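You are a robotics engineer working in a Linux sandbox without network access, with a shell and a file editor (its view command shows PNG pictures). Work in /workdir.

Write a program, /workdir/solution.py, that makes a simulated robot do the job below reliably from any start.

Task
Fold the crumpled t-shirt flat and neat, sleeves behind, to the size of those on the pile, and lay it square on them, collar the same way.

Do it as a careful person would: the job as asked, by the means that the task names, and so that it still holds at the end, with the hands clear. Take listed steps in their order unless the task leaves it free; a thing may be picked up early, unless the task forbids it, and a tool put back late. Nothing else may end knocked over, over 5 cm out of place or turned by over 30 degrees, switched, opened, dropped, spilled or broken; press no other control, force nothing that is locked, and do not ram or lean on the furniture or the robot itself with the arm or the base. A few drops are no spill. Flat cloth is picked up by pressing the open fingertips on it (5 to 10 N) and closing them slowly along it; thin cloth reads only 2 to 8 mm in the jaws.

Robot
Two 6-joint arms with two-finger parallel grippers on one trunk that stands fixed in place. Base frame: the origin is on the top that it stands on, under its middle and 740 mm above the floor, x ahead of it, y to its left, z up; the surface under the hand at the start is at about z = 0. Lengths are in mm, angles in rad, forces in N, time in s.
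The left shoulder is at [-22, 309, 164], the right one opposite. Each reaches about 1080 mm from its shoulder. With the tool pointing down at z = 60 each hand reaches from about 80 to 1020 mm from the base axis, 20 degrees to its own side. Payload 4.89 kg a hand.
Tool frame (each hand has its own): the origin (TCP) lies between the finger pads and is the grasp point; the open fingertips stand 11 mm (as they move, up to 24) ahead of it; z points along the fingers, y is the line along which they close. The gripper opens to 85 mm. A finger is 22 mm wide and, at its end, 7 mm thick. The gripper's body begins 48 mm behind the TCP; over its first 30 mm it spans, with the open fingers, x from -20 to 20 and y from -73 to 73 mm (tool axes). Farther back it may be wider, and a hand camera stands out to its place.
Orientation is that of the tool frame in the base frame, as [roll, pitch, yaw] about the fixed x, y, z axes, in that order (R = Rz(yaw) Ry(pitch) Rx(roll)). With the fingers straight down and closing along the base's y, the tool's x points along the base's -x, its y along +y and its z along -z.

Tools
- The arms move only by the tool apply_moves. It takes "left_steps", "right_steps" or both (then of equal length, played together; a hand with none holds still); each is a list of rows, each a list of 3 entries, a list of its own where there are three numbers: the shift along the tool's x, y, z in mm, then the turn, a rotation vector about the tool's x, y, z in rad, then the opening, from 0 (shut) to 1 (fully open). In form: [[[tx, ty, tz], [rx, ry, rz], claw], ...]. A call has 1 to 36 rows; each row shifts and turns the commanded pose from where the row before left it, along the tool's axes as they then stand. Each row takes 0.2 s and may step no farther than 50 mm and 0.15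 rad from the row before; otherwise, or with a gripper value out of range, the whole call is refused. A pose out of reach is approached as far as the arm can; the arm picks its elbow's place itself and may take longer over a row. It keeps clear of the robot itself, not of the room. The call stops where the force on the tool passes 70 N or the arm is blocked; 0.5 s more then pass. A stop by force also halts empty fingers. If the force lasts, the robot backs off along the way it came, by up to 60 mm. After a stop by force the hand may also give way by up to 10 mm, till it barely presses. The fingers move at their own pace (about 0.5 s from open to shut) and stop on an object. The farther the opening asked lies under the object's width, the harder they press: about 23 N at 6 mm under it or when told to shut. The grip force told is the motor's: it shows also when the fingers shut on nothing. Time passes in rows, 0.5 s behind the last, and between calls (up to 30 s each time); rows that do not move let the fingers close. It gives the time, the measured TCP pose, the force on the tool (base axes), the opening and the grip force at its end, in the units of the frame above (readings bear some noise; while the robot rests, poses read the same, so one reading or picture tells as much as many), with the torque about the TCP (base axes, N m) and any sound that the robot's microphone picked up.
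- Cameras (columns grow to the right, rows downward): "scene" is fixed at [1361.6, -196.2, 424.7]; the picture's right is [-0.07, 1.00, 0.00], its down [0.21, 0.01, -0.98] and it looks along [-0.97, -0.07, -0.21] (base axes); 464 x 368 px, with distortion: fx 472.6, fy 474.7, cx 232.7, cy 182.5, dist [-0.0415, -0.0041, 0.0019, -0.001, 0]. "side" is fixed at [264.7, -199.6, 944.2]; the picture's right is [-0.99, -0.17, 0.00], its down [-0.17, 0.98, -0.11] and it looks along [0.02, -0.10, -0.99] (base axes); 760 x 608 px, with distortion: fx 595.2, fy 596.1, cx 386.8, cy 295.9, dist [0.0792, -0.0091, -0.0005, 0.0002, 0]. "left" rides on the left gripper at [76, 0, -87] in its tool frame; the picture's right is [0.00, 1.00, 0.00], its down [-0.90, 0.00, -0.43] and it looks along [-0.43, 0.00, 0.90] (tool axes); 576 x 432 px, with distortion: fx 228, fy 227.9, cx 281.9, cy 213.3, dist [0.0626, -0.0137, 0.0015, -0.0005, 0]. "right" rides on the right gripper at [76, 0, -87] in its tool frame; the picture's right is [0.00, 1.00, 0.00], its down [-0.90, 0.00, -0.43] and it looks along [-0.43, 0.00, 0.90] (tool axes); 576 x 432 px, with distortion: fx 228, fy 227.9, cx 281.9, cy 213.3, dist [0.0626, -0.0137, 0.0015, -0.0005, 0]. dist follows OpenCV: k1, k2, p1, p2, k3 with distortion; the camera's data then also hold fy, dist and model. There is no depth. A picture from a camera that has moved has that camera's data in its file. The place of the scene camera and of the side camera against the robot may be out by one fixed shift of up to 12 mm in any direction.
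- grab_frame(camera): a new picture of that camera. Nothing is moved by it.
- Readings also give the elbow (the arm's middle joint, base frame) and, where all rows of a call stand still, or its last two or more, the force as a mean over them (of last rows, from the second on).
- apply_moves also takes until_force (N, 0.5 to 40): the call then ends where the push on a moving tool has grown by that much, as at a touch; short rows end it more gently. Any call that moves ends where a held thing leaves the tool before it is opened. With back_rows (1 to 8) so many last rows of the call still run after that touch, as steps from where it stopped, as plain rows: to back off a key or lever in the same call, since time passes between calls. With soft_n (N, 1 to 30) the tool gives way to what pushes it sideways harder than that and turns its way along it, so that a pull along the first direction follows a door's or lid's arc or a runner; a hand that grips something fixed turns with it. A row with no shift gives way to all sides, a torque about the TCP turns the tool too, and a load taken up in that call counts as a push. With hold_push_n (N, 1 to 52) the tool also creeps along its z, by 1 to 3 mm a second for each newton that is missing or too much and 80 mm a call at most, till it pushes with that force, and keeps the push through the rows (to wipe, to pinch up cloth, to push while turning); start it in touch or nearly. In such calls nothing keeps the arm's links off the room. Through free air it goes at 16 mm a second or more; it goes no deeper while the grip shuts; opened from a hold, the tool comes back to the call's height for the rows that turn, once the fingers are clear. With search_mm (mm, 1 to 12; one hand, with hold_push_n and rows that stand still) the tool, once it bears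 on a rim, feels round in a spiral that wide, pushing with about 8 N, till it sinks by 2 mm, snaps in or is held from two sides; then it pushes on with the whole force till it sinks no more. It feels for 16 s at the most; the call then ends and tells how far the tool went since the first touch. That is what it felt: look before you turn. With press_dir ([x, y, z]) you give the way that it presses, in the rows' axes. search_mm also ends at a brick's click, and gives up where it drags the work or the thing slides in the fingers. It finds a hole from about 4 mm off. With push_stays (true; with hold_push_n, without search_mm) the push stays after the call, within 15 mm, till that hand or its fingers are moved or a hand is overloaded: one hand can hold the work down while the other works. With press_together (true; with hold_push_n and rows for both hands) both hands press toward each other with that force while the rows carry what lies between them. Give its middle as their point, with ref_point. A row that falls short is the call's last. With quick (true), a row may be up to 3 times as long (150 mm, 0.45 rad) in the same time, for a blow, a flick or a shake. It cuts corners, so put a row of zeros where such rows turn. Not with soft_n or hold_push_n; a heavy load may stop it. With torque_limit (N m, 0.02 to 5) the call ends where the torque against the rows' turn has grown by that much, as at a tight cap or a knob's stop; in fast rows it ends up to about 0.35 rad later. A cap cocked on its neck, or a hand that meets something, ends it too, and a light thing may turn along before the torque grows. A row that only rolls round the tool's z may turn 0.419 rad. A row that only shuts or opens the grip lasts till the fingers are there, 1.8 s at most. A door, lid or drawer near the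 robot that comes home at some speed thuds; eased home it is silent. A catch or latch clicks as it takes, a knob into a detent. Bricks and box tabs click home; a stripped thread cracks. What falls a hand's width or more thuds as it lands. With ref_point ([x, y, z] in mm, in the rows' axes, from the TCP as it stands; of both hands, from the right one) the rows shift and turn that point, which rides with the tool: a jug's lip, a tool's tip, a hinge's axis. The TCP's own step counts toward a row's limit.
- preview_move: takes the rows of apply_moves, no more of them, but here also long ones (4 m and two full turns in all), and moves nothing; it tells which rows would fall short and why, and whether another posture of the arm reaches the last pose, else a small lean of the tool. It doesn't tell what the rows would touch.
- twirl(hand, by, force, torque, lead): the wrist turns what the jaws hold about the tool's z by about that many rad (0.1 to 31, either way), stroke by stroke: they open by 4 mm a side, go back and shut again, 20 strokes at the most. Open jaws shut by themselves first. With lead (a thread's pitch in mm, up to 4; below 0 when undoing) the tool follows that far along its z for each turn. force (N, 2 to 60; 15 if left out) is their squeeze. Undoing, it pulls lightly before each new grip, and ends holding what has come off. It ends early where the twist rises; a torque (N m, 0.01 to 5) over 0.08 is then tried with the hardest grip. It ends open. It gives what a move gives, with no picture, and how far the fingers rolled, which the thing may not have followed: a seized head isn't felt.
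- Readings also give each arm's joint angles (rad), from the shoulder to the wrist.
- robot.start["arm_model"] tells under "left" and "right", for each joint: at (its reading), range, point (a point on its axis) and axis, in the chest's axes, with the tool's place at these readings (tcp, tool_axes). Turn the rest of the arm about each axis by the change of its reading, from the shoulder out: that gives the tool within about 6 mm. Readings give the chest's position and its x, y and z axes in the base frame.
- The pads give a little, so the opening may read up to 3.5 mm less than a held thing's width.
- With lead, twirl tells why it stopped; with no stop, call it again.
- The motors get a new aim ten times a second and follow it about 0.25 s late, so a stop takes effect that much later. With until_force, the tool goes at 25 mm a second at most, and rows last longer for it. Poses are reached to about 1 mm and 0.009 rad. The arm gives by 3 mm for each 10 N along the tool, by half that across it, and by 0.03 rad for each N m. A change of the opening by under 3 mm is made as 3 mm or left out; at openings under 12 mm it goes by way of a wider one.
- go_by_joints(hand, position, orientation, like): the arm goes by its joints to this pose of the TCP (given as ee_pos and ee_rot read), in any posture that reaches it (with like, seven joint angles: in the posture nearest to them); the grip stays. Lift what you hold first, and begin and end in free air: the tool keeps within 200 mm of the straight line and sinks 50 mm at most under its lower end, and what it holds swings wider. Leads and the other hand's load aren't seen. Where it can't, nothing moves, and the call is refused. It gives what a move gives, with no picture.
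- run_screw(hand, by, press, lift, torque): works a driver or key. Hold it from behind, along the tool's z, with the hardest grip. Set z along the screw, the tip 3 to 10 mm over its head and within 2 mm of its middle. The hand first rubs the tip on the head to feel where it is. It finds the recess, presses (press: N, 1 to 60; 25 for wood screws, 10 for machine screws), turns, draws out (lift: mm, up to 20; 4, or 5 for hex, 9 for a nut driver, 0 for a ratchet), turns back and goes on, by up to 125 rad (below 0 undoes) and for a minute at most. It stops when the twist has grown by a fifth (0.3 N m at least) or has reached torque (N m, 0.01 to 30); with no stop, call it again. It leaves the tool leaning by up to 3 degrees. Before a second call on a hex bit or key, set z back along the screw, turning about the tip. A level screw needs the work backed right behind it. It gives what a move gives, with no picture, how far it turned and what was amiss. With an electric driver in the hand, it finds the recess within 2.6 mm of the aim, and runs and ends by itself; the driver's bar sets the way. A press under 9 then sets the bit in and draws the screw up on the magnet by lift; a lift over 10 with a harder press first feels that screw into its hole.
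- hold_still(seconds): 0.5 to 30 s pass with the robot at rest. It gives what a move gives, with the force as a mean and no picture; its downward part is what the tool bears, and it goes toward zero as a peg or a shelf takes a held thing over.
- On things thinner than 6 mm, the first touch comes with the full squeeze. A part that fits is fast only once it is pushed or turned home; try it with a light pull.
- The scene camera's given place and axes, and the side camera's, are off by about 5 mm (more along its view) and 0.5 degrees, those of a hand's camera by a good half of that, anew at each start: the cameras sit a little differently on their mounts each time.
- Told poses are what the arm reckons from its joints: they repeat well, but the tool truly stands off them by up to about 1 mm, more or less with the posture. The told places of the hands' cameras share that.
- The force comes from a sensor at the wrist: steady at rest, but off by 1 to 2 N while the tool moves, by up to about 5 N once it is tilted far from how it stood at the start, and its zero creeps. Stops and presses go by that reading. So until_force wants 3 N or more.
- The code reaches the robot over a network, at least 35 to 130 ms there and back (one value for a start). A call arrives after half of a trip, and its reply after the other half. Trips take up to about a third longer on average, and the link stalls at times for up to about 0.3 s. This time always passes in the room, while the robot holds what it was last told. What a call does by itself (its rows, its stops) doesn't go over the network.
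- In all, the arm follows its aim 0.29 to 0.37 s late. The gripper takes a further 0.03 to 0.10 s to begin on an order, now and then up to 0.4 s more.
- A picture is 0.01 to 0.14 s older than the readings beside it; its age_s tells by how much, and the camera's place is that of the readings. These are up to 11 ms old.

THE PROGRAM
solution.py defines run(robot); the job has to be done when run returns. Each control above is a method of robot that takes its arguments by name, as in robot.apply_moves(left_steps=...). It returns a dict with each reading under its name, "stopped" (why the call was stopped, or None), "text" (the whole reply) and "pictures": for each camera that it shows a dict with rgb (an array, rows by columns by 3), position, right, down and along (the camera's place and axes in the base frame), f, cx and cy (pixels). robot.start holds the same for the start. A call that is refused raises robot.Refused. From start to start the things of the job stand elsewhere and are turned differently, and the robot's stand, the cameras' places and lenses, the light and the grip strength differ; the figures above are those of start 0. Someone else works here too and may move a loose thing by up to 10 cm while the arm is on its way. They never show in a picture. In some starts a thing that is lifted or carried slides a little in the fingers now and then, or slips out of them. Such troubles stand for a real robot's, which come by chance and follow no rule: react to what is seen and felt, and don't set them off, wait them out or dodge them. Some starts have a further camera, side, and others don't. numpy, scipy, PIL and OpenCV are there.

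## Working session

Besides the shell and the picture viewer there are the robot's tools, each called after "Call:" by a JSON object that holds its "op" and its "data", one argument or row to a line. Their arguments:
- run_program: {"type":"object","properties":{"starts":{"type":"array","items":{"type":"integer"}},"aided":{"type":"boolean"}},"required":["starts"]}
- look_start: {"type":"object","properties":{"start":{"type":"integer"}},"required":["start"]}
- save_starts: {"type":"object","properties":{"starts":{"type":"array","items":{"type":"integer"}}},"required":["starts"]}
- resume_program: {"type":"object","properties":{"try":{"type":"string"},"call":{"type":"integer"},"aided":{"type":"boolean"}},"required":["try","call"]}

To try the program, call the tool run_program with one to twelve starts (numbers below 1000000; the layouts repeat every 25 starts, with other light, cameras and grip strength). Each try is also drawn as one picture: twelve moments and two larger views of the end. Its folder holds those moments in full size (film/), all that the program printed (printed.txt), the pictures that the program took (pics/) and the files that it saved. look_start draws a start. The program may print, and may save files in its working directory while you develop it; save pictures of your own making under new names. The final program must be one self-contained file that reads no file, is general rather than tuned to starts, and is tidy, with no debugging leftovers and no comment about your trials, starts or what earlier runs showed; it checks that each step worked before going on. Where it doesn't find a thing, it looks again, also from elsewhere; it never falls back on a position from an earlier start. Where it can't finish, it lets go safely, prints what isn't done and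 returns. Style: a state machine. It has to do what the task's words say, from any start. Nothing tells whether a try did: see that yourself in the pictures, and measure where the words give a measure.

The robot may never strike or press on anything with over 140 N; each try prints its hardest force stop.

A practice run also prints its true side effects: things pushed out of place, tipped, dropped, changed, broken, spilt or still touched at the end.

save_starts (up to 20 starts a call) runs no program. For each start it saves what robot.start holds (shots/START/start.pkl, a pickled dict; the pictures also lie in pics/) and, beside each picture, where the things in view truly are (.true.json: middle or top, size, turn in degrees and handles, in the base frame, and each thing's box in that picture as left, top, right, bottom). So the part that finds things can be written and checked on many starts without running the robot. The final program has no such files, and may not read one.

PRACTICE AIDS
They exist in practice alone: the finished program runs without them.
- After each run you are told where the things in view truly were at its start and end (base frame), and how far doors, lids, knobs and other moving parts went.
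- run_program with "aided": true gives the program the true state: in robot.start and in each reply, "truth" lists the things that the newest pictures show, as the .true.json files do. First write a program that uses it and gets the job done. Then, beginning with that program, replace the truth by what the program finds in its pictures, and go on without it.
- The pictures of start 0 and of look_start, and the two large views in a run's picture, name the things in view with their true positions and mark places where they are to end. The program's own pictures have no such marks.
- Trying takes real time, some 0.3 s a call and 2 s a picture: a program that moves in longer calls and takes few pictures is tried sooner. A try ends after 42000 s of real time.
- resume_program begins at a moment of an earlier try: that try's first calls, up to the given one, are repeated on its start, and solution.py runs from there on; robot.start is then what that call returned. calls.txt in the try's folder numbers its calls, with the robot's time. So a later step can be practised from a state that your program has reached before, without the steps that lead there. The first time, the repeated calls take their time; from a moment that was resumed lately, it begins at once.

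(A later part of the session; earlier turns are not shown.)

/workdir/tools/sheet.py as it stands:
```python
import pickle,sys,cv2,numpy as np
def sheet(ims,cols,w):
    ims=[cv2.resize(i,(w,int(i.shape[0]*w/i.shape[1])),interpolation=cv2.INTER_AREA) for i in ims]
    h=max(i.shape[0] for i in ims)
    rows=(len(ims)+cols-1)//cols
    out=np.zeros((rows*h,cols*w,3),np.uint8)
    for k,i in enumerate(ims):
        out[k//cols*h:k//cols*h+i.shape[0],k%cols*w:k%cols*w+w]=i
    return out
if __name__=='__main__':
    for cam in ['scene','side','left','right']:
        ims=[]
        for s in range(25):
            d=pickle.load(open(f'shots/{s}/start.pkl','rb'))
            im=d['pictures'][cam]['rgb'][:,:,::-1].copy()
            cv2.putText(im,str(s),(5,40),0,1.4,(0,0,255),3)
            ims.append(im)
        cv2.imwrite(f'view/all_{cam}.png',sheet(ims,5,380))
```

```bash
cd /workdir && cat src/see.py
```

```text
class Outline:
    """A t-shirt's outline, flat or folded down to a size: u across from the middle, v down from the collar's tips."""
    LENGTH, HALF, NECK = 660.0, 236.0, (0.0, 17.0)
    SIDE = np.array([(0, 17), (45, 12), (78, 0), (93, 18), (206, 68), (365, 185), (277, 307), (HALF, 283), (HALF, LENGTH)])
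    CELL, LOW = 4.0, np.array([-1000.0, -700.0])
    AROUND = np.stack(np.meshgrid(*[[0, -1, 1]] * 3), -1).reshape(-1, 3) * [1 / 280, 1, 1]

    def __init__(self, width=None, length=LENGTH):
        side = self.SIDE if width is None else np.r_[self.SIDE[:4], [(width / 2, self.top(width / 2)), (width / 2, length)]]
        self.corners = np.r_[side, side[:0:-1] * [-1, 1]]
        inside = np.zeros((2000, 2000), np.uint8)
        cv2.fillPoly(inside, [np.round(self.corners - self.LOW).astype(np.int32)], 1)
        self.field = np.ascontiguousarray(signed_distance(inside)[::int(self.CELL), ::int(self.CELL)])

    def outside(self, u, v):
        """How far points lie outside the outline; below zero within it."""
        column, row = (((np.atleast_2d(w) - low) / self.CELL).astype(np.float32) for w, low in zip((u, v), self.LOW))
        return cv2.remap(self.field, column, row, cv2.INTER_LINEAR, borderMode=cv2.BORDER_REPLICATE)

    @classmethod
    def top(cls, u):
        return float(np.interp(abs(u), cls.SIDE[:6, 0], cls.SIDE[:6, 1]))

    @staticmethod
    def material(poses, spots):
        """The (u, v) of spots; a pose is the shirt's turn and the (u, v) of the spots' origin."""
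        turn, u, v = (np.reshape(poses, (-1, 3))[:, k, None].astype(np.float32) for k in range(3))
        a, b = np.asarray(spots, np.float32).reshape(-1, 2).T
        return u + b * np.cos(turn) + a * np.sin(turn), v + b * np.sin(turn) - a * np.cos(turn)

    @staticmethod
    def spots(pose, points):
        du, dv = (np.reshape(points, (-1, 2)) - pose[1:]).T
        return np.c_[du * math.sin(pose[0]) - dv * math.cos(pose[0]), du * math.cos(pose[0]) + dv * math.sin(pose[0])]

    def settle(self, pose, spots, weights, stiffness=0.0, steps=(8, 6, 4, 3, 2, 1, 1)):
        """The pose near a given one that best lays the outline on spots of a border."""
        first = pose
        for step in steps:
            tries = pose + self.AROUND * step
            costs = np.minimum(np.abs(self.outside(*self.material(tries, spots))), 10 + 2 * step) @ weights
            pose = tries[np.argmin(costs / weights.sum() + stiffness * np.abs(tries - first) @ [280, 1, 1])]
        return pose


class Frame:
    """Axes on the table: a along a line, b to its right."""

    def __init__(self, origin, along):
        self.origin, self.along = np.asarray(origin, float), unit(along)
        self.across, self.stretch = self.along[::-1] * [1, -1], 1.0

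    def local(self, places):
        return (np.reshape(places, (-1, 2)) - self.origin) @ np.array([self.along / self.stretch, self.across]).T

    def world(self, spots):
        return self.origin + np.reshape(spots, (-1, 2)) @ np.array([self.along * self.stretch, self.across])


class Sight:
    """What one look shows of the loose shirt: where it lies, and where the table is bare."""

    def __init__(self, plan, cloth, known):
        self.plan, self.cloth = plan, cloth
        self.bare = known & (1 - cloth)
        self.gap = signed_distance(cloth) * plan.CELL
        self.middle = plan.xy[cloth > 0].mean(0)
        self.rim = plan.places(rim(cloth))
        self.border = self.rim[plan.sample(cv2.erode(known | cloth, disc(3)), self.rim) > 0]
        self.area = float(cloth.sum()) * plan.CELL ** 2

    def depth(self, places):
        return -self.plan.sample(self.gap, places)

    def inward(self, place, depth):
        """The nearest place that lies so deep within the cloth, and the way in."""
        deep = self.plan.xy[self.gap <= -min(depth, -self.gap.min())]
        grip = deep[np.argmin(np.linalg.norm(deep - place, axis=1))].astype(float)
        cloth = self.plan.xy[self.cloth > 0]
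        return grip, heading(cloth[np.linalg.norm(cloth - grip, axis=1) < 90].mean(0) - place)

    def shows_print(self, places):
        """Whether the print on the chest is seen; places maps (u, v) to the table."""
        chest = cv2.fillConvexPoly(np.zeros_like(self.cloth), self.plan.pixels(places([(-130, 120), (130, 120), (130, 260), (-130, 260)])), 1)
        return ((chest > 0) & (self.gap < -8) & (self.plan.tint < 0.5) & self.plan.seen).sum() * self.plan.CELL ** 2 > 100


FLAT = Outline()
Grip = namedtuple("Grip", "point place half cost")


class Lay:
    """The outline fitted to a shirt that lies folded over once, along the line that it was held by."""
    MIRROR, STRETCHES = np.array([[1, 1], [1, -1]]), (0.97, 0.985, 1.0, 1.015, 1.03, 1.045)

    def __init__(self, sight, held):
        """held are the places where the hands let go."""
        self.sight = sight
        self.crease = self.find_crease(held)
        sparse = np.zeros(sight.cloth.shape, bool)
        sparse[::18, ::18] = True
        groups = [sight.border[::max(1, len(sight.border) // 130)], sight.plan.xy[sparse & (sight.gap < -12)],
                  sight.plan.xy[sparse & (sight.bare > 0) & (sight.gap > 12) & (sight.gap < 170)]]
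        groups = [spots[spots[:, 1] > 18] for spots in map(self.crease.local, groups)]
        self.kind = np.concatenate([np.full(len(spots), k) for k, spots in enumerate(groups)])
        self.spots = np.concatenate(groups)
        self.held = self.crease.local(held) * [1, 0]
        nearest = np.linalg.norm(self.spots[:, None] - self.held, axis=2).min(1)
        weights = np.interp(nearest, [60, 200], [0.3, 1.0]) * np.array([1.0, 0.5, 0.5])[self.kind]
        self.weights = (weights / max(weights[self.kind == 0].sum(), 1)).astype(np.float32)
        self.halves, self.misfit = self.search() if len(groups[0]) > 20 else (np.zeros((2, 3)), 9.0)
        self.collar = None
        collar, support = self.fitted(Outline.NECK, range(-60, 61, 15), 0.0)
        if support > 0.65:
            self.collar = collar
        self.right_side = self.find_right_side()

    def find_crease(self, held):
        crease = Frame(np.mean(held, axis=0), np.subtract(*held))
        for band in (70, 25, 10):
            a, b = crease.local(self.sight.border).T
            on = (np.abs(a) < dist(*held) / 2 - 50) & (np.abs(b) < band)
            if on.sum() > 30:
                slope, offset = np.polyfit(a[on], b[on], 1)
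                crease = Frame(crease.origin + offset * crease.across, crease.along + slope * crease.across)
        return crease

    def misfits(self, halves, stretch, cap, step=1):
        """How badly each pair of poses, for the half as it lies and the half folded over, explains the sight."""
        spots, kind = self.spots[::step] / [stretch, 1], self.kind[::step]
        out = np.minimum(*(FLAT.outside(*FLAT.material(halves[:, k], spots * self.MIRROR[k])) for k in (0, 1)))
        wrong = np.maximum(out * (kind != 2), -out * (kind != 1))
        loose = np.clip(FLAT.outside(*FLAT.material(halves.mean(1), self.held)) - 30, 0, 100).sum(1)
        apart = np.abs(halves[:, 0] - halves[:, 1]) @ [280, 1, 1]
        return np.minimum(wrong, cap) @ self.weights[::step] * step / cap + loose / 400 + apart / 1000 + abs(stretch - 1) / 2

    def refine(self, halves, stretch, rounds):
        moves = np.concatenate([Outline.AROUND[:, None] * np.array(which)[:, None] for which in ((1, 1), (1, 0), (0, 1))])
        for step, cap, keep in rounds:
            tries = halves[:keep, None] + moves * step
            costs = self.misfits(tries.reshape(-1, 2, 3), stretch, cap).reshape(len(tries), -1)
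            halves = tries[range(len(tries)), costs.argmin(1)][np.argsort(costs.min(1))]
        return float(costs.min()), stretch, halves

    def search(self):
        """Tries all poses coarsely, then refines the best with the shirt a little longer or shorter."""
        grid = np.meshgrid(np.radians(np.arange(-180, 180, 6)), np.arange(0, 250, 25), np.arange(50, 660, 25))
        halves = np.stack(grid, -1).reshape(-1, 1, 3).repeat(2, axis=1)
        halves = halves[np.argsort(self.misfits(halves, 1.0, 45, 2))]
        halves = self.refine(halves, 1.0, ((14, 40, 120), (12, 35, 100), (10, 30, 70), (8, 30, 50)))[2]
        rounds = ((12, 25, 24), (8, 25, 16), (8, 25, 10), (6, 25, 8), (4, 25, 5), (4, 25, 3), (2, 25, 2), (2, 25, 1), (1, 25, 1))
        misfit, self.crease.stretch, halves = min(self.refine(halves, stretch, rounds) for stretch in self.STRETCHES)
        self.held[:, 0] /= self.crease.stretch
        return halves[0], misfit

    def half_of(self, point):
        return int(sum(FLAT.spots(pose, point)[0, 1] for pose in self.halves) < 0)

    def on_half(self, half, pose, points):
        return self.crease.world(FLAT.spots(pose, points) * self.MIRROR[half])

    def place(self, point, pose=None):
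        half = self.half_of(point)
        return self.on_half(half, self.halves[half] if pose is None else pose, point)[0]

    def fitted(self, point, shifts=(0,), stiffness=0.06):
        """The pose by the border round one point alone, and how much of that border bears it out."""
        half = self.half_of(point)
        pose = self.collar if self.collar is not None and half == self.half_of(Outline.NECK) else self.halves[half]
        centre = FLAT.spots(pose, point)[0]
        spots = self.crease.local(self.sight.border)
        spots = spots[spots[:, 1] > 18] * self.MIRROR[half] - centre
        if len(spots) == 0:
            return pose, 0.0
        weights = np.exp(-(np.sum(spots ** 2, axis=1) / 140 ** 2) ** 2) + 1e-6
        poses = [FLAT.settle(np.r_[pose[0], point] + [0, shift, 0], spots, weights, stiffness) for shift in shifts]
        off = np.abs(FLAT.outside(*FLAT.material(poses, spots)))
        best = np.argmin(np.minimum(off, 12) @ weights)
        return np.r_[poses[best][0], np.ravel(FLAT.material(poses[best], -centre))], (off[best] < 7) @ weights * Plan.CELL / 250

    def clear(self, place, half):
        """How far a place on one half lies outside the other."""
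        return FLAT.outside(*FLAT.material(self.halves[1 - half], self.crease.local(place) * self.MIRROR[1 - half]))[0, 0]

    def exposure(self, place, half):
        """The same, with the other half fitted to the border near that place."""
        spot = self.crease.local(place) * self.MIRROR[1 - half]
        point = np.ravel(FLAT.material(self.halves[1 - half], spot))
        return FLAT.outside(*FLAT.material(self.fitted(point, stiffness=0.02)[0], spot))[0, 0]

    def end_grips(self):
        """Pinches at the two ends of the crease."""
        a, b = self.crease.local(self.sight.rim).T
        for way, held in zip((1, -1), self.held):
            place = self.sight.inward(self.sight.rim[np.argmax(way * a - 999 * (b > 110))], 20)[0]
            point = np.ravel(FLAT.material(self.halves.mean(0), held))
            yield Grip(point, place, 0, 25.0)

    def grip(self, point):
        """A pinch at a point of the shirt, if nothing but that part of it would be caught."""
        pose, support = self.fitted(point)
        place, half = self.place(point, pose), self.half_of(point)
        clear = self.clear(place, half)
        if self.crease.local(place)[0, 1] < 40 or clear < 4 or support < 0.35 or self.sight.depth(place)[0] < 4:
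            return None
        return Grip(np.array(point, float), place, half, 60 * max(0.0, 0.7 - support) + 1.2 * max(0.0, 26 - clear))

    def hem_corner(self, side):
        """The tip of one of the hem's corners, if it sticks out."""
        point = np.array([side * Outline.HALF, Outline.LENGTH])
        half = self.half_of(point)
        guess, within = self.on_half(half, self.halves[half], [point, point - [side, 1]])
        near = self.sight.rim[np.linalg.norm(self.sight.rim - guess, axis=1) < 100]
        if len(near) == 0:
            return None
        tip = near[np.argmax(near @ (guess - within))]
        return Grip(point, tip, half, 0.0) if dist(tip, guess) < 85 else None

    def find_right_side(self):
        """The sign of u on the wearer's right; 0 if the place of the print may be covered."""
        neck, below, aside = self.chest([(0, 0), (0, 1), (1, 0)])
        if_front = np.sign(np.linalg.det([neck - below, aside - neck]))
        if self.sight.shows_print(self.chest):
            return if_front
        half = self.half_of(Outline.NECK)
        return -if_front * all(self.clear(place, half) > 0 for place in self.chest([(-60, 190), (60, 190)]))

    def way(self, grip, step):
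        """The heading of a step in (u, v) from a grip."""
        return heading(np.subtract(*self.on_half(grip.half, self.halves[grip.half], [step, (0, 0)])))

    def chest(self, points):
        """Where points of the half with the collar lie."""
        half = self.half_of(Outline.NECK)
        return self.on_half(half, self.halves[half] if self.collar is None else self.collar, points)


def median(values, otherwise):
    return float(np.median(values)) if len(values) else otherwise


def sides(sight, frame, first, last):
    """Where the cloth's two sides lie across some axes, over a stretch along them; nan for a side that is not seen."""
    a, b = frame.local(sight.border).T
    return np.array([median(b[(a > first) & (a < last) & (way * b > 100)], math.nan) for way in (1, -1)])


class End:
    """A straight end of the shirt's body, the hem or a fold: axes with a from its middle into the cloth."""
    SLACK = 40.0

    def __init__(self, sight, into, depth):
        """into is roughly the way into the cloth, depth how far in its sides lie open."""
        def outermost(frame):
            a = frame.local(sight.border)[:, 0]
            return a < a.min() + 14

        frame = max((Frame(sight.middle, direction(into + turn)) for turn in np.arange(-0.5, 0.5, 0.01)), key=lambda f: outermost(f).sum())
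        on = outermost(frame)
        for _ in range(3 if on.sum() > 40 else 0):
            a, b = frame.local(sight.border).T
            slope, offset = np.polyfit(b[on], a[on], 1)
            frame = Frame(frame.origin + offset * frame.along, frame.along - slope * frame.across)
            on = np.abs(frame.local(sight.border)[:, 0]) < 7
        self.straight = on.sum() * Plan.CELL
        plus, minus = sides(sight, frame, 15, depth)
        self.width = plus - minus
        self.frame = Frame(frame.origin + np.nan_to_num((plus + minus) / 2) * frame.across, frame.along)

    def is_whole(self):
        return abs(self.width - 2 * Outline.HALF) < self.SLACK and self.straight > 220


class Doubled:
    """The shirt folded across once, the chest on top: its fold, and the chest's pose by the shoulders' outline."""

    def __init__(self, sight, length):
        self.fold = End(sight, 0.0, 55)
        spots = self.fold.frame.local(sight.border)
        spots = spots[(spots[:, 0] > length - 110) & (np.abs(spots[:, 1]) < 185)]
        self.pose, self.misfit = np.array([0.0, 0.0, length]), math.inf
        if len(spots) > 50:
            self.pose = FLAT.settle(self.pose, spots, np.ones(len(spots)), steps=(10, 8, 6, 6, 4, 3, 2, 2, 1, 1, 1))
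            self.misfit = float(np.minimum(np.abs(FLAT.outside(*FLAT.material(self.pose, spots))), 30).mean())
        self.skew, self.aside, self.length = self.pose

    def places(self, points):
        return self.fold.frame.world(FLAT.spots(self.pose, points))


class Packet:
    """A folded shirt's silhouette: its size, and axes with a from the collar's tips to the far end."""

    def __init__(self, sight, along=None):
        middle, sides, angle = cv2.minAreaRect(sight.rim.astype(np.float32))
        ways = [direction(math.radians(angle) + k * QUARTER) for k in range(4)]
        ways = ways[int(sides[0] < sides[1])::2] if along is None else [max(ways, key=lambda way: way @ along)]
        border = sight.border if len(sight.border) > 50 else sight.rim
        self.misfit, self.frame, self.width, self.length = min((self.fit(border, middle, way) for way in ways), key=lambda f: f[0])
        self.border = self.frame.local(border)
        a, b = self.border.T
        self.bulge = float(max(np.abs(b).max() - self.width / 2, a.max() - self.length, -a.min()))

    @property
    def middle(self):
        return self.frame.world([self.length / 2, 0])[0]

    @staticmethod
    def fit(border, middle, way):
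        frame = Frame(middle, way)
        for _ in range(2):
            a, b = frame.local(border).T
            sides = [(side * b > 0.3 * np.ptp(b)) & (a > a.min() + 70) & (a < a.max() - 25) for side in (1, -1)]
            if min(on.sum() for on in sides) < 12:
                return math.inf, frame, 0.0, 0.0
            lines = [np.polyfit(a[on], b[on], 1) for on in sides]
            slope, offset = np.mean(lines, axis=0)
            frame = Frame(frame.origin + offset * frame.across, frame.along + slope * frame.across)
        width = float(lines[0][1] - lines[1][1])
        a, b = frame.local(border).T
        top = (a < a.min() + 70) & (np.abs(b) < width / 2 - 15)
        shoulders = median(a[top] - [Outline.top(u) for u in b[top]], a.min())
        length = median(a[(a > a.max() - 50) & (np.abs(b) < width / 2 - 25)], a.max()) - shoulders
        frame = Frame(frame.origin + shoulders * frame.along, frame.along)
        a, b = frame.local(border).T
        return float(np.abs(Outline(width, length).outside(b, a)).mean()), frame, width, length
```

Call:
{"op": "run_program", "data": {
  "starts": [75,76,77,78,79,80,81,83,84,85,86,87],
  "aided": true
}}

```text
start 75: the program ran to its end; ended at 201 s after 92 calls; force stops 0; side effects: none; picture: runs/023_start75/film.png
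truly, at the start (base frame, mm): blue work t-shirt middle [309.0, -197.0, 16.0], its own corners (two of the hem, then the upper outer ends) [[358.0, -182.0, 36.0], [266.0, -102.0, 38.0], [250.0, -196.0, 35.0], [386.0, -224.0, 43.0]], the middle of its top edge [216.0, -293.0, 35.0], 30% lying open; folded blue t-shirt middle [347.0, 294.0, 29.0], turned 91.0 degrees
truly, at the end (base frame, mm): blue work t-shirt middle [325.0, -248.0, 6.0], its own corners (two of the hem, then the upper outer ends) [[462.0, -31.0, 5.0], [438.0, -494.0, 1.0], [424.0, -466.0, 18.0], [420.0, -2.0, 9.0]], the middle of its top edge [521.0, -247.0, 2.0], 51% lying open

start 76: the program ran to its end; ended at 191 s after 88 calls; force stops 0; side effects: work tee is still touched; picture: runs/023_start76/film.png
truly, at the start (base frame, mm): blue work t-shirt middle [304.0, -154.0, 16.0], its own corners (two of the hem, then the upper outer ends) [[349.0, -131.0, 36.0], [245.0, -66.0, 38.0], [245.0, -162.0, 35.0], [384.0, -167.0, 43.0]], the middle of its top edge [228.0, -264.0, 35.0], 30% lying open
truly, at the end (base frame, mm): blue work t-shirt middle [261.0, -354.0, 8.0], its own corners (two of the hem, then the upper outer ends) [[365.0, -66.0, 3.0], [320.0, -53.0, 5.0], [423.0, -461.0, 2.0], [385.0, -471.0, 12.0]], the middle of its top edge [152.0, -690.0, 2.0], 53% lying open

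start 77: the program ran to its end; ended at 200 s after 101 calls; force stops 0; side effects: work tee is still touched; picture: runs/023_start77/film.png
truly, at the start (base frame, mm): blue work t-shirt middle [289.0, -202.0, 16.0], its own corners (two of the hem, then the upper outer ends) [[324.0, -165.0, 36.0], [204.0, -140.0, 38.0], [236.0, -230.0, 35.0], [369.0, -187.0, 43.0]], the middle of its top edge [255.0, -331.0, 35.0], 29% lying open
truly, at the end (base frame, mm): blue work t-shirt middle [370.0, 303.0, 52.0], its own corners (two of the hem, then the upper outer ends) [[227.0, 237.0, 42.0], [255.0, 293.0, 43.0], [310.0, 211.0, 40.0], [301.0, 364.0, 49.0]], the middle of its top edge [178.0, 309.0, 46.0], 27% lying open; folded blue t-shirt middle [347.0, 294.0, 29.0], turned 91.0 degrees; folded blue t-shirt middle [329.0, 289.0, 9.0], turned 89.0 degrees

start 78: the program ran to its end; ended at 197 s after 102 calls; force stops 0; side effects: none; picture: runs/023_start78/film.png
truly, at the start (base frame, mm): blue work t-shirt middle [281.0, -151.0, 16.0], its own corners (two of the hem, then the upper outer ends) [[324.0, -125.0, 36.0], [216.0, -68.0, 38.0], [223.0, -164.0, 35.0], [362.0, -158.0, 43.0]], the middle of its top edge [214.0, -266.0, 35.0], 29% lying open; folded blue t-shirt middle [346.0, 294.0, 29.0], turned 91.0 degrees; folded blue t-shirt middle [329.0, 289.0, 9.0], turned 89.0 degrees
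truly, at the end (base frame, mm): blue work t-shirt middle [349.0, 291.0, 51.0], its own corners (two of the hem, then the upper outer ends) [[236.0, 274.0, 42.0], [178.0, 309.0, 42.0], [290.0, 190.0, 40.0], [316.0, 346.0, 48.0]], the middle of its top edge [167.0, 308.0, 41.0], 26% lying open

start 79: the program ran to its end; ended at 201 s after 89 calls; force stops 0; side effects: work tee is still touched; picture: runs/023_start79/film.png
truly, at the start (base frame, mm): blue work t-shirt middle [270.0, -202.0, 16.0], its own corners (two of the hem, then the upper outer ends) [[303.0, -164.0, 36.0], [183.0, -144.0, 38.0], [218.0, -232.0, 35.0], [349.0, -184.0, 43.0]], the middle of its top edge [241.0, -333.0, 35.0], 29% lying open
truly, at the end (base frame, mm): blue work t-shirt middle [362.0, 394.0, 116.0], its own corners (two of the hem, then the upper outer ends) [[231.0, 385.0, 184.0], [251.0, 313.0, 59.0], [308.0, 226.0, 41.0], [309.0, 404.0, 57.0]], the middle of its top edge [186.0, 393.0, 107.0], 19% lying open; folded blue t-shirt middle [347.0, 294.0, 29.0], turned 91.0 degrees; folded blue t-shirt middle [329.0, 289.0, 9.0], turned 89.0 degrees

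start 80: the program ran to its end; ended at 185 s after 103 calls; force stops 0; side effects: none; picture: runs/023_start80/film.png
truly, at the start (base frame, mm): blue work t-shirt middle [284.0, -181.0, 16.0], its own corners (two of the hem, then the upper outer ends) [[334.0, -175.0, 36.0], [259.0, -78.0, 38.0], [225.0, -168.0, 35.0], [354.0, -221.0, 43.0]], the middle of its top edge [174.0, -257.0, 35.0], 30% lying open
truly, at the end (base frame, mm): blue work t-shirt middle [361.0, 303.0, 50.0], its own corners (two of the hem, then the upper outer ends) [[199.0, 251.0, 41.0], [230.0, 310.0, 43.0], [330.0, 239.0, 40.0], [297.0, 369.0, 49.0]], the middle of its top edge [183.0, 295.0, 41.0], 28% lying open

start 81: the program ran to its end; ended at 190 s after 104 calls; force stops 0; side effects: none; picture: runs/023_start81/film.png
truly, at the start (base frame, mm): blue work t-shirt middle [298.0, -200.0, 16.0], its own corners (two of the hem, then the upper outer ends) [[346.0, -185.0, 36.0], [253.0, -105.0, 38.0], [238.0, -199.0, 35.0], [374.0, -226.0, 43.0]], the middle of its top edge [205.0, -297.0, 35.0], 30% lying open
truly, at the end (base frame, mm): blue work t-shirt middle [373.0, 294.0, 51.0], its own corners (two of the hem, then the upper outer ends) [[219.0, 235.0, 41.0], [267.0, 274.0, 42.0], [330.0, 210.0, 40.0], [310.0, 352.0, 49.0]], the middle of its top edge [186.0, 304.0, 41.0], 27% lying open

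start 83: the program ran to its end; ended at 195 s after 117 calls; force stops 0; side effects: none; picture: runs/023_start83/film.png
truly, at the start (base frame, mm): blue work t-shirt middle [286.0, -156.0, 16.0], its own corners (two of the hem, then the upper outer ends) [[332.0, -136.0, 36.0], [232.0, -66.0, 38.0], [226.0, -161.0, 35.0], [365.0, -174.0, 43.0]], the middle of its top edge [204.0, -262.0, 35.0], 30% lying open
truly, at the end (base frame, mm): blue work t-shirt middle [370.0, 292.0, 49.0], its own corners (two of the hem, then the upper outer ends) [[250.0, 268.0, 41.0], [257.0, 304.0, 44.0], [322.0, 203.0, 40.0], [309.0, 334.0, 54.0]], the middle of its top edge [178.0, 312.0, 44.0], 28% lying open

start 84: the program ran to its end; ended at 197 s after 101 calls; force stops 0; side effects: none; picture: runs/023_start84/film.png
truly, at the start (base frame, mm): blue work t-shirt middle [326.0, -277.0, 16.0], its own corners (two of the hem, then the upper outer ends) [[370.0, -253.0, 36.0], [264.0, -192.0, 38.0], [267.0, -287.0, 35.0], [406.0, -288.0, 43.0]], the middle of its top edge [253.0, -389.0, 35.0], 30% lying open; folded blue t-shirt middle [346.0, 244.0, 29.0], turned 91.0 degrees; folded blue t-shirt middle [329.0, 239.0, 9.0], turned 89.0 degrees
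truly, at the end (base frame, mm): blue work t-shirt middle [364.0, 246.0, 50.0], its own corners (two of the hem, then the upper outer ends) [[229.0, 219.0, 41.0], [222.0, 270.0, 41.0], [337.0, 184.0, 40.0], [301.0, 308.0, 49.0]], the middle of its top edge [172.0, 254.0, 41.0], 28% lying open

start 85: the program ran to its end; ended at 203 s after 87 calls; force stops 0; side effects: work tee is still touched; picture: runs/023_start85/film.png
truly, at the start (base frame, mm): blue work t-shirt middle [274.0, -186.0, 16.0], its own corners (two of the hem, then the upper outer ends) [[323.0, -172.0, 36.0], [232.0, -90.0, 38.0], [214.0, -184.0, 35.0], [350.0, -213.0, 43.0]], the middle of its top edge [180.0, -281.0, 35.0], 30% lying open
truly, at the end (base frame, mm): blue work t-shirt middle [390.0, -114.0, -7.0], its own corners (two of the hem, then the upper outer ends) [[241.0, 99.0, 20.0], [203.0, -374.0, 10.0], [586.0, -376.0, -26.0], [576.0, 101.0, -2.0]], the middle of its top edge [559.0, -94.0, -143.0], 62% lying open; folded blue t-shirt middle [329.0, 289.0, 9.0], turned 89.0 degrees; folded blue t-shirt middle [347.0, 294.0, 29.0], turned 91.0 degrees; white basket middle [-90.0, -710.0, 30.0], turned 90.0 degrees

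start 86: the program ran to its end; ended at 198 s after 107 calls; force stops 0; side effects: none; picture: runs/023_start86/film.png
truly, at the start (base frame, mm): blue work t-shirt middle [296.0, -234.0, 16.0], its own corners (two of the hem, then the upper outer ends) [[335.0, -202.0, 36.0], [218.0, -163.0, 38.0], [240.0, -256.0, 35.0], [377.0, -229.0, 43.0]], the middle of its top edge [248.0, -359.0, 35.0], 29% lying open; folded blue t-shirt middle [346.0, 294.0, 29.0], turned 91.0 degrees; folded blue t-shirt middle [329.0, 289.0, 9.0], turned 89.0 degrees
truly, at the end (base frame, mm): blue work t-shirt middle [363.0, 295.0, 50.0], its own corners (two of the hem, then the upper outer ends) [[229.0, 261.0, 42.0], [249.0, 309.0, 43.0], [305.0, 215.0, 40.0], [303.0, 352.0, 49.0]], the middle of its top edge [166.0, 302.0, 41.0], 29% lying open

start 87: the program ran to its end; ended at 202 s after 116 calls; force stops 0; side effects: none; picture: runs/023_start87/film.png
truly, at the start (base frame, mm): blue work t-shirt middle [338.0, -174.0, 16.0], its own corners (two of the hem, then the upper outer ends) [[384.0, -154.0, 36.0], [284.0, -84.0, 38.0], [278.0, -179.0, 35.0], [417.0, -192.0, 43.0]], the middle of its top edge [256.0, -280.0, 35.0], 30% lying open; folded blue t-shirt middle [347.0, 294.0, 29.0], turned 91.0 degrees; folded blue t-shirt middle [329.0, 289.0, 9.0], turned 89.0 degrees
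truly, at the end (base frame, mm): blue work t-shirt middle [386.0, 292.0, 49.0], its own corners (two of the hem, then the upper outer ends) [[243.0, 247.0, 42.0], [297.0, 293.0, 44.0], [347.0, 210.0, 40.0], [305.0, 351.0, 49.0]], the middle of its top edge [191.0, 305.0, 42.0], 28% lying open
```

```bash
cd /workdir && for s in 75 76 77 78 79 80 81 83 84 85 86 87; do echo "=== $s"; grep -v '^#\|^--\|halves\|pile' runs/023_start$s/log.txt | cut -c1-230; done
```

```text
=== 75
Tue Dec 29 22:51:47 2026
layout 0
   1 t=13.2 survey>draw_out
   2 t=44.3 take_tail>spread
   3 t=60.8 survey>draw_out mis 0.25 right 1.0
   4 t=91.8 take_tail>spread
   5 t=108.8 survey>take_shoulders mis 0.27 right 1.0
   6 t=148.4 take_hem>lay_by_hem w 474 st 456 at [ 380. -171.] 6.7
   7 t=184.0 take_waist>fold_across w nan st 386 at [ 126. -111.] -178.2 sides [ 236. -240.] depths [21. 22.]
   fold [ 162. -244.] -1.2
   8 t=201.2 take_side>None w 486 st 500 l 382 sk 0.032 as -7 mis 1.9
END Enough()
Wed Dec 30 01:10:46 2026
=== 76
Tue Dec 29 22:51:48 2026
layout 1
   1 t=13.6 survey>draw_out
   2 t=38.3 take_tail>spread
   3 t=56.4 survey>take_corners mis 0.31 right 1.0
   4 t=127.1 take_waist>fold_across w nan st 390 at [ 141. -133.] -177.4 sides [ 226. -193.] depths [18. 30.]
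   fold [ 169. -211.] 0.4
   5 t=143.9 take_side>survey w 354 st 142 l 350 sk -0.050 as -17 mis 8.6
   6 t=147.5 survey>draw_out mis 0.56 right -0.0
   7 t=173.3 take_tail>spread
   8 t=190.7 survey>draw_out mis 0.40 right -0.0
END Enough()
Wed Dec 30 01:00:20 2026
=== 77
Tue Dec 29 22:52:30 2026
layout 2
   1 t=13.1 survey>draw_out
   2 t=35.8 take_tail>spread
   3 t=53.0 survey>take_shoulders mis 0.24 right 1.0
   4 t=95.1 take_hem>lay_by_hem w 475 st 472 at [ 428. -214.] -6.7
   5 t=127.4 take_waist>fold_across w nan st 452 at [ 137. -123.] -178.1 sides [ 245. -229.] depths [21. 21.]
   fold [ 170. -242.] -1.3
   6 t=152.9 take_side>turn_about w 482 st 488 l 380 sk 0.036 as 3 mis 2.2
HELD 0 {'name': 'blue work t-shirt', 'centre': [369.0, 295.0, 50.0], 'corners': [[529.0, 168.0, 70.0], [536.0, 432.0, 54.0], [182.0, 429.0, 46.0], [205.0, 160.0, 54.0]], 'top_z': 79.0, 'own_corners': [[226.0, 223.0, 43.0], [258.0,
HELD 1 {'name': 'blue work t-shirt', 'centre': [370.0, 287.0, 51.0], 'corners': [[534.0, 175.0, 61.0], [536.0, 410.0, 71.0], [174.0, 409.0, 46.0], [206.0, 158.0, 54.0]], 'top_z': 80.0, 'own_corners': [[226.0, 224.0, 42.0], [260.0,
END Enough()
Wed Dec 30 01:23:05 2026
=== 78
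Tue Dec 29 22:52:24 2026
layout 3
   1 t=12.4 survey>draw_out
   2 t=43.6 take_tail>spread
   3 t=60.0 survey>take_corners mis 0.44 right 1.0
   4 t=109.9 take_waist>fold_across w nan st 368 at [ 144. -138.] -178.0 sides [ 236. -196.] depths [17. 22.]
   fold [ 172. -241.] -2.0
   5 t=140.0 take_side>turn_about w 448 st 412 l 347 sk -0.107 as 10 mis 3.7
HELD 0 {'name': 'blue work t-shirt', 'centre': [350.0, 290.0, 52.0], 'corners': [[516.0, 169.0, 68.0], [498.0, 417.0, 54.0], [165.0, 416.0, 54.0], [188.0, 172.0, 65.0]], 'top_z': 88.0, 'own_corners': [[237.0, 276.0, 41.0], [186.0,
HELD 1 {'name': 'blue work t-shirt', 'centre': [350.0, 299.0, 51.0], 'corners': [[517.0, 171.0, 69.0], [495.0, 435.0, 72.0], [164.0, 427.0, 46.0], [188.0, 173.0, 65.0]], 'top_z': 82.0, 'own_corners': [[235.0, 274.0, 41.0], [192.0,
HELD 2 {'name': 'blue work t-shirt', 'centre': [349.0, 291.0, 51.0], 'corners': [[517.0, 171.0, 67.0], [498.0, 412.0, 48.0], [161.0, 417.0, 52.0], [188.0, 173.0, 65.0]], 'top_z': 80.0, 'own_corners': [[236.0, 273.0, 42.0], [178.0,
FINAL {'name': 'blue work t-shirt', 'centre': [349.0, 291.0, 51.0], 'corners': [[518.0, 172.0, 51.0], [498.0, 412.0, 47.0], [161.0, 418.0, 53.0], [189.0, 165.0, 55.0]], 'top_z': 78.0, 'own_corners': [[236.0, 274.0, 42.0], [178.0, 
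Wed Dec 30 01:17:19 2026
=== 79
Tue Dec 29 22:52:26 2026
layout 4
   1 t=13.3 survey>draw_out
   2 t=43.9 take_tail>spread
   3 t=75.7 take_tail>spread
   4 t=91.7 survey>take_corners mis 0.30 right -1.0
   5 t=157.6 take_waist>fold_across w 436 st 438 at [ 140. -132.] -177.7 sides [ 225. -225.] depths [17. 17.]
   fold [ 173. -247.] -0.7
   6 t=186.1 take_side>turn_about w 458 st 192 l 379 sk 0.011 as -4 mis 1.1
END Enough()
Wed Dec 30 01:12:06 2026
=== 80
Tue Dec 29 22:51:47 2026
layout 5
   1 t=12.3 survey>draw_out
   2 t=42.9 take_tail>spread
   3 t=60.9 survey>take_shoulders mis 0.26 right 1.0
     text: the right upper arm leant on something, up to 6 N
   4 t=103.3 take_hem>lay_by_hem w 482 st 486 at [ 409. -230.] -1.5
   5 t=134.6 take_waist>fold_across w 462 st 426 at [ 134. -118.] -178.8 sides [ 240. -226.] depths [27. 26.]
   fold [ 165. -252.] -1.2
   6 t=161.9 take_side>turn_about w 475 st 478 l 356 sk 0.021 as -4 mis 4.1
HELD 0 {'name': 'blue work t-shirt', 'centre': [361.0, 303.0, 51.0], 'corners': [[523.0, 181.0, 65.0], [520.0, 438.0, 71.0], [192.0, 430.0, 54.0], [192.0, 171.0, 73.0]], 'top_z': 81.0, 'own_corners': [[199.0, 251.0, 41.0], [230.0,
FINAL {'name': 'blue work t-shirt', 'centre': [361.0, 303.0, 50.0], 'corners': [[516.0, 177.0, 69.0], [520.0, 439.0, 69.0], [192.0, 431.0, 55.0], [200.0, 157.0, 51.0]], 'top_z': 80.0, 'own_corners': [[199.0, 251.0, 41.0], [230.0, 
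Wed Dec 30 01:10:02 2026
=== 81
Tue Dec 29 22:52:29 2026
layout 6
   1 t=12.3 survey>draw_out
   2 t=38.0 take_tail>spread
   3 t=55.2 survey>take_corners mis 0.29 right 1.0
   4 t=107.4 take_waist>fold_across w nan st 338 at [177. -86.] 170.8 sides [ 234. -230.] depths [22. 21.]
   fold [ 160. -239.] -1.2
   5 t=136.8 take_side>turn_about w 472 st 458 l 362 sk 0.025 as -4 mis 3.2
HELD 0 {'name': 'blue work t-shirt', 'centre': [373.0, 292.0, 52.0], 'corners': [[529.0, 166.0, 61.0], [539.0, 424.0, 53.0], [191.0, 425.0, 48.0], [200.0, 162.0, 63.0]], 'top_z': 80.0, 'own_corners': [[217.0, 239.0, 41.0], [266.0,
HELD 1 {'name': 'blue work t-shirt', 'centre': [374.0, 302.0, 50.0], 'corners': [[529.0, 168.0, 61.0], [542.0, 437.0, 57.0], [199.0, 438.0, 51.0], [199.0, 164.0, 61.0]], 'top_z': 79.0, 'own_corners': [[217.0, 232.0, 41.0], [271.0,
HELD 2 {'name': 'blue work t-shirt', 'centre': [373.0, 294.0, 52.0], 'corners': [[529.0, 169.0, 60.0], [536.0, 424.0, 71.0], [194.0, 423.0, 54.0], [200.0, 164.0, 60.0]], 'top_z': 86.0, 'own_corners': [[219.0, 235.0, 41.0], [267.0,
FINAL {'name': 'blue work t-shirt', 'centre': [373.0, 294.0, 51.0], 'corners': [[526.0, 168.0, 59.0], [537.0, 424.0, 69.0], [194.0, 424.0, 53.0], [203.0, 158.0, 49.0]], 'top_z': 85.0, 'own_corners': [[219.0, 235.0, 41.0], [267.0, 
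Wed Dec 30 01:15:43 2026
=== 83
Tue Dec 29 22:52:26 2026
layout 8
   1 t=12.2 survey>draw_out
   2 t=36.6 take_tail>spread
   3 t=53.1 survey>take_shoulders mis 0.33 right 1.0
     text: the right upper arm leant on something, up to 10 N
     text: the right upper arm leant on something, up to 10 N
     text: the right upper arm leant on something, up to 48 N
   4 t=85.0 take_hem>lay_by_hem w 476 st 436 at [ 476. -246.] 0.5
   5 t=115.8 take_waist>fold_across w nan st 394 at [ 129. -149.] -175.6 sides [ 264. -214.] depths [21. 21.]
   fold [ 165. -245.] -0.7
   6 t=143.7 take_side>turn_about w 486 st 494 l 382 sk -0.050 as 12 mis 2.7
HELD 0 {'name': 'blue work t-shirt', 'centre': [368.0, 293.0, 51.0], 'corners': [[527.0, 163.0, 73.0], [536.0, 419.0, 51.0], [184.0, 434.0, 39.0], [196.0, 164.0, 45.0]], 'top_z': 80.0, 'own_corners': [[250.0, 261.0, 42.0], [252.0,
HELD 1 {'name': 'blue work t-shirt', 'centre': [370.0, 283.0, 50.0], 'corners': [[528.0, 163.0, 73.0], [539.0, 411.0, 56.0], [172.0, 410.0, 51.0], [195.0, 166.0, 46.0]], 'top_z': 77.0, 'own_corners': [[249.0, 265.0, 41.0], [259.0,
HELD 2 {'name': 'blue work t-shirt', 'centre': [370.0, 292.0, 50.0], 'corners': [[527.0, 163.0, 73.0], [537.0, 420.0, 59.0], [176.0, 424.0, 46.0], [194.0, 169.0, 48.0]], 'top_z': 80.0, 'own_corners': [[250.0, 267.0, 41.0], [257.0,
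FINAL {'name': 'blue work t-shirt', 'centre': [370.0, 292.0, 49.0], 'corners': [[530.0, 165.0, 66.0], [538.0, 421.0, 58.0], [176.0, 425.0, 46.0], [195.0, 167.0, 43.0]], 'top_z': 79.0, 'own_corners': [[250.0, 268.0, 41.0], [257.0, 
Wed Dec 30 01:19:25 2026
=== 84
Tue Dec 29 22:51:46 2026
layout 9
   1 t=12.0 survey>draw_out
   2 t=42.8 take_tail>spread
   3 t=59.1 survey>take_corners mis 0.25 right 1.0
     text: right hand out of reach, approached as far as the arm can: row 24 (row 24: the arm would meet the robot's body; short by 4.0 mm and 0.017 rad)
   4 t=113.0 take_waist>fold_across w nan st 300 at [ 136. -159.] -179.9 sides [ 239. -219.] depths [17. 25.]
   fold [ 175. -307.] 2.2
   5 t=143.5 take_side>turn_about w 472 st 414 l 367 sk -0.057 as -3 mis 1.3
HELD 0 {'name': 'blue work t-shirt', 'centre': [362.0, 246.0, 51.0], 'corners': [[529.0, 121.0, 76.0], [519.0, 373.0, 63.0], [195.0, 383.0, 48.0], [193.0, 113.0, 71.0]], 'top_z': 83.0, 'own_corners': [[226.0, 215.0, 41.0], [220.0,
HELD 1 {'name': 'blue work t-shirt', 'centre': [364.0, 251.0, 50.0], 'corners': [[537.0, 126.0, 75.0], [525.0, 377.0, 53.0], [200.0, 391.0, 46.0], [194.0, 114.0, 69.0]], 'top_z': 79.0, 'own_corners': [[229.0, 216.0, 41.0], [217.0,
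HELD 2 {'name': 'blue work t-shirt', 'centre': [365.0, 246.0, 51.0], 'corners': [[530.0, 122.0, 77.0], [529.0, 372.0, 58.0], [191.0, 373.0, 55.0], [194.0, 115.0, 68.0]], 'top_z': 79.0, 'own_corners': [[230.0, 218.0, 41.0], [222.0,
FINAL {'name': 'blue work t-shirt', 'centre': [364.0, 246.0, 50.0], 'corners': [[525.0, 120.0, 67.0], [529.0, 371.0, 57.0], [191.0, 375.0, 55.0], [195.0, 109.0, 50.0]], 'top_z': 71.0, 'own_corners': [[229.0, 219.0, 41.0], [222.0, 
Wed Dec 30 01:19:20 2026
=== 85
Tue Dec 29 22:52:24 2026
layout 10
   1 t=12.3 survey>draw_out
   2 t=40.6 take_tail>spread
   3 t=56.9 survey>draw_out mis 0.23 right 1.0
   4 t=87.5 take_tail>spread
   5 t=103.6 survey>draw_out mis 0.20 right 1.0
   6 t=128.6 take_tail>spread
   7 t=148.1 take_tail>spread
   8 t=164.2 survey>take_corners mis 0.19 right 0.0
END Enough()
Wed Dec 30 01:18:08 2026
=== 86
Tue Dec 29 22:51:44 2026
layout 11
   1 t=13.0 survey>draw_out
   2 t=34.2 take_tail>spread
   3 t=50.4 survey>take_corners mis 0.28 right 1.0
   4 t=123.9 take_waist>fold_across w nan st 336 at [ 139. -138.] -176.6 sides [ 244. -195.] depths [14. 30.]
   fold [ 162. -253.] -1.1
   5 t=146.3 take_side>turn_about w 464 st 476 l 378 sk -0.007 as -1 mis 0.7
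HELD 0 {'name': 'blue work t-shirt', 'centre': [361.0, 295.0, 51.0], 'corners': [[535.0, 171.0, 72.0], [524.0, 417.0, 79.0], [184.0, 436.0, 42.0], [192.0, 157.0, 49.0]], 'top_z': 82.0, 'own_corners': [[227.0, 258.0, 46.0], [242.0,
HELD 1 {'name': 'blue work t-shirt', 'centre': [364.0, 288.0, 51.0], 'corners': [[535.0, 172.0, 71.0], [531.0, 414.0, 71.0], [173.0, 415.0, 46.0], [191.0, 157.0, 49.0]], 'top_z': 79.0, 'own_corners': [[228.0, 260.0, 44.0], [253.0,
HELD 2 {'name': 'blue work t-shirt', 'centre': [363.0, 295.0, 51.0], 'corners': [[535.0, 172.0, 70.0], [521.0, 423.0, 62.0], [186.0, 433.0, 36.0], [193.0, 157.0, 49.0]], 'top_z': 87.0, 'own_corners': [[229.0, 260.0, 43.0], [249.0,
FINAL {'name': 'blue work t-shirt', 'centre': [363.0, 295.0, 50.0], 'corners': [[528.0, 164.0, 63.0], [521.0, 423.0, 62.0], [178.0, 426.0, 41.0], [193.0, 155.0, 43.0]], 'top_z': 86.0, 'own_corners': [[229.0, 261.0, 42.0], [249.0, 
Wed Dec 30 01:23:54 2026
=== 87
Tue Dec 29 22:51:47 2026
layout 12
   1 t=12.1 survey>draw_out
   2 t=31.9 take_tail>spread
   3 t=48.4 survey>take_shoulders mis 0.29 right 1.0
     text: the right upper arm leant on something, up to 27 N
   4 t=86.5 take_hem>lay_by_hem w 473 st 470 at [ 426. -291.] 3.2
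   5 t=122.1 take_waist>fold_across w nan st 458 at [ 141. -129.] -177.9 sides [ 255. -219.] depths [20. 21.]
   fold [ 164. -244.] -2.2
   6 t=150.2 take_side>turn_about w 474 st 478 l 378 sk 0.050 as -2 mis 2.4
HELD 0 {'name': 'blue work t-shirt', 'centre': [384.0, 294.0, 50.0], 'corners': [[539.0, 165.0, 66.0], [558.0, 425.0, 36.0], [196.0, 426.0, 56.0], [205.0, 166.0, 50.0]], 'top_z': 79.0, 'own_corners': [[242.0, 246.0, 42.0], [292.0,
HELD 1 {'name': 'blue work t-shirt', 'centre': [386.0, 298.0, 50.0], 'corners': [[540.0, 166.0, 67.0], [562.0, 428.0, 47.0], [209.0, 440.0, 47.0], [204.0, 161.0, 49.0]], 'top_z': 78.0, 'own_corners': [[242.0, 244.0, 41.0], [298.0,
HELD 2 {'name': 'blue work t-shirt', 'centre': [385.0, 291.0, 50.0], 'corners': [[540.0, 167.0, 66.0], [558.0, 416.0, 50.0], [193.0, 414.0, 58.0], [205.0, 169.0, 49.0]], 'top_z': 79.0, 'own_corners': [[243.0, 247.0, 42.0], [297.0,
FINAL {'name': 'blue work t-shirt', 'centre': [386.0, 292.0, 49.0], 'corners': [[540.0, 164.0, 66.0], [559.0, 417.0, 49.0], [193.0, 415.0, 58.0], [206.0, 167.0, 50.0]], 'top_z': 75.0, 'own_corners': [[243.0, 247.0, 42.0], [297.0, 
Wed Dec 30 01:21:28 2026
```

```bash
cd /workdir && ls runs/023_start80 runs/023_start80/film; cat tools/show.py tools/z.py; python3 tools/show.py 4 450 $(for s in 78 80 81 83 84 86 87; do ls runs/023_start$s/p*_inspect_left.pkl; done) $(ls runs/023_start80/p*_find_pile_left.pkl | tail -1)
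```

```text
runs/023_start80:
calls.txt
film
film.png
log.txt
p001_find_pile_left.pkl
p002_find_pile_right.pkl
p003_find_pile_left.pkl
p004_survey_left.pkl
p005_survey_right.pkl
p006_take_tail_left.pkl
p007_survey_left.pkl
p008_survey_right.pkl
p009_show_hem_left.pkl
p010_show_hem_right.pkl
p011_take_hem_left.pkl
p012_take_hem_right.pkl
p013_lay_by_hem_scene.pkl
p014_lay_by_hem_scene.pkl
p015_lay_by_hem_side.pkl
p016_take_waist_left.pkl
p017_fold_across_scene.pkl
p018_fold_across_right.pkl
p019_fold_across_left.pkl
p020_fold_across_scene.pkl
p021_take_side_left.pkl
p022_take_side_left.pkl
p023_turn_about_right.pkl
p024_turn_about_left.pkl
p025_turn_about_scene.pkl
p026_stack_scene.pkl
p027_stack_scene.pkl
p028_stack_scene.pkl
p029_stack_scene.pkl
p030_stack_left.pkl
p031_stack_right.pkl
p032_stack_scene.pkl
p033_stack_side.pkl
p034_inspect_left.pkl
p035_inspect_right.pkl
p036_inspect_scene.pkl
p037_inspect_side.pkl
pics
printed.txt
solution.py
v01.jpg
v02.jpg
v03.jpg
v04.jpg
v05.jpg
v06.jpg

runs/023_start80/film:
00_0s.png
01_25s.png
02_48s.png
03_65s.png
04_86s.png
05_110s.png
06_122s.png
07_137s.png
08_162s.png
09_172s.png
10_178s.png
11_185s.png
import sys,glob,pickle,cv2,numpy as np
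sys.path.insert(0,'/workdir/tools')
from sheet import sheet
def load(f):
    if f.endswith('.pkl'):
        p=pickle.load(open(f,'rb')); return (cv2.imdecode(p['png'],1) if 'png' in p else p['rgb'])[:,:,::-1].copy()
    return cv2.imread(f)
if __name__=='__main__':
    cols=int(sys.argv[1]); w=int(sys.argv[2]); ims=[]
    for f in sys.argv[3:]:
        im=load(f); im=cv2.resize(im,(w,int(im.shape[0]*w/im.shape[1])),interpolation=cv2.INTER_AREA if im.shape[1]>w else cv2.INTER_CUBIC)
        t=f.split('/'); cv2.putText(im,(t[1] if len(t)>2 else '')+' '+t[-1][:-4],(3,14),0,0.45,(0,0,255),1); ims.append(im)
    cv2.imwrite('/workdir/view/a.png',sheet(ims,cols,w))
import sys; sys.path.insert(0,'tools')
from lib import *
m=module(('core','see','job','dev')); d=pickle.load(open('shots/0/start.pkl','rb'))
def V(f):
    p=loadp(f); st={**d,**p['state']}; v=m.View(p,p['camera'],{h:m.Arm(h,st) for h in m.HANDS}); v.state=st; return v
def G(run,*ns): return [V(glob.glob(f'runs/{run}/p{n:03d}*')[0]) for n in ns]
def crop(f,box,scale):
    im=loadp(glob.glob(f)[0])['rgb'][box[1]:box[3],box[0]:box[2],::-1]; return cv2.resize(im,None,fx=scale,fy=scale,interpolation=cv2.INTER_CUBIC)
```

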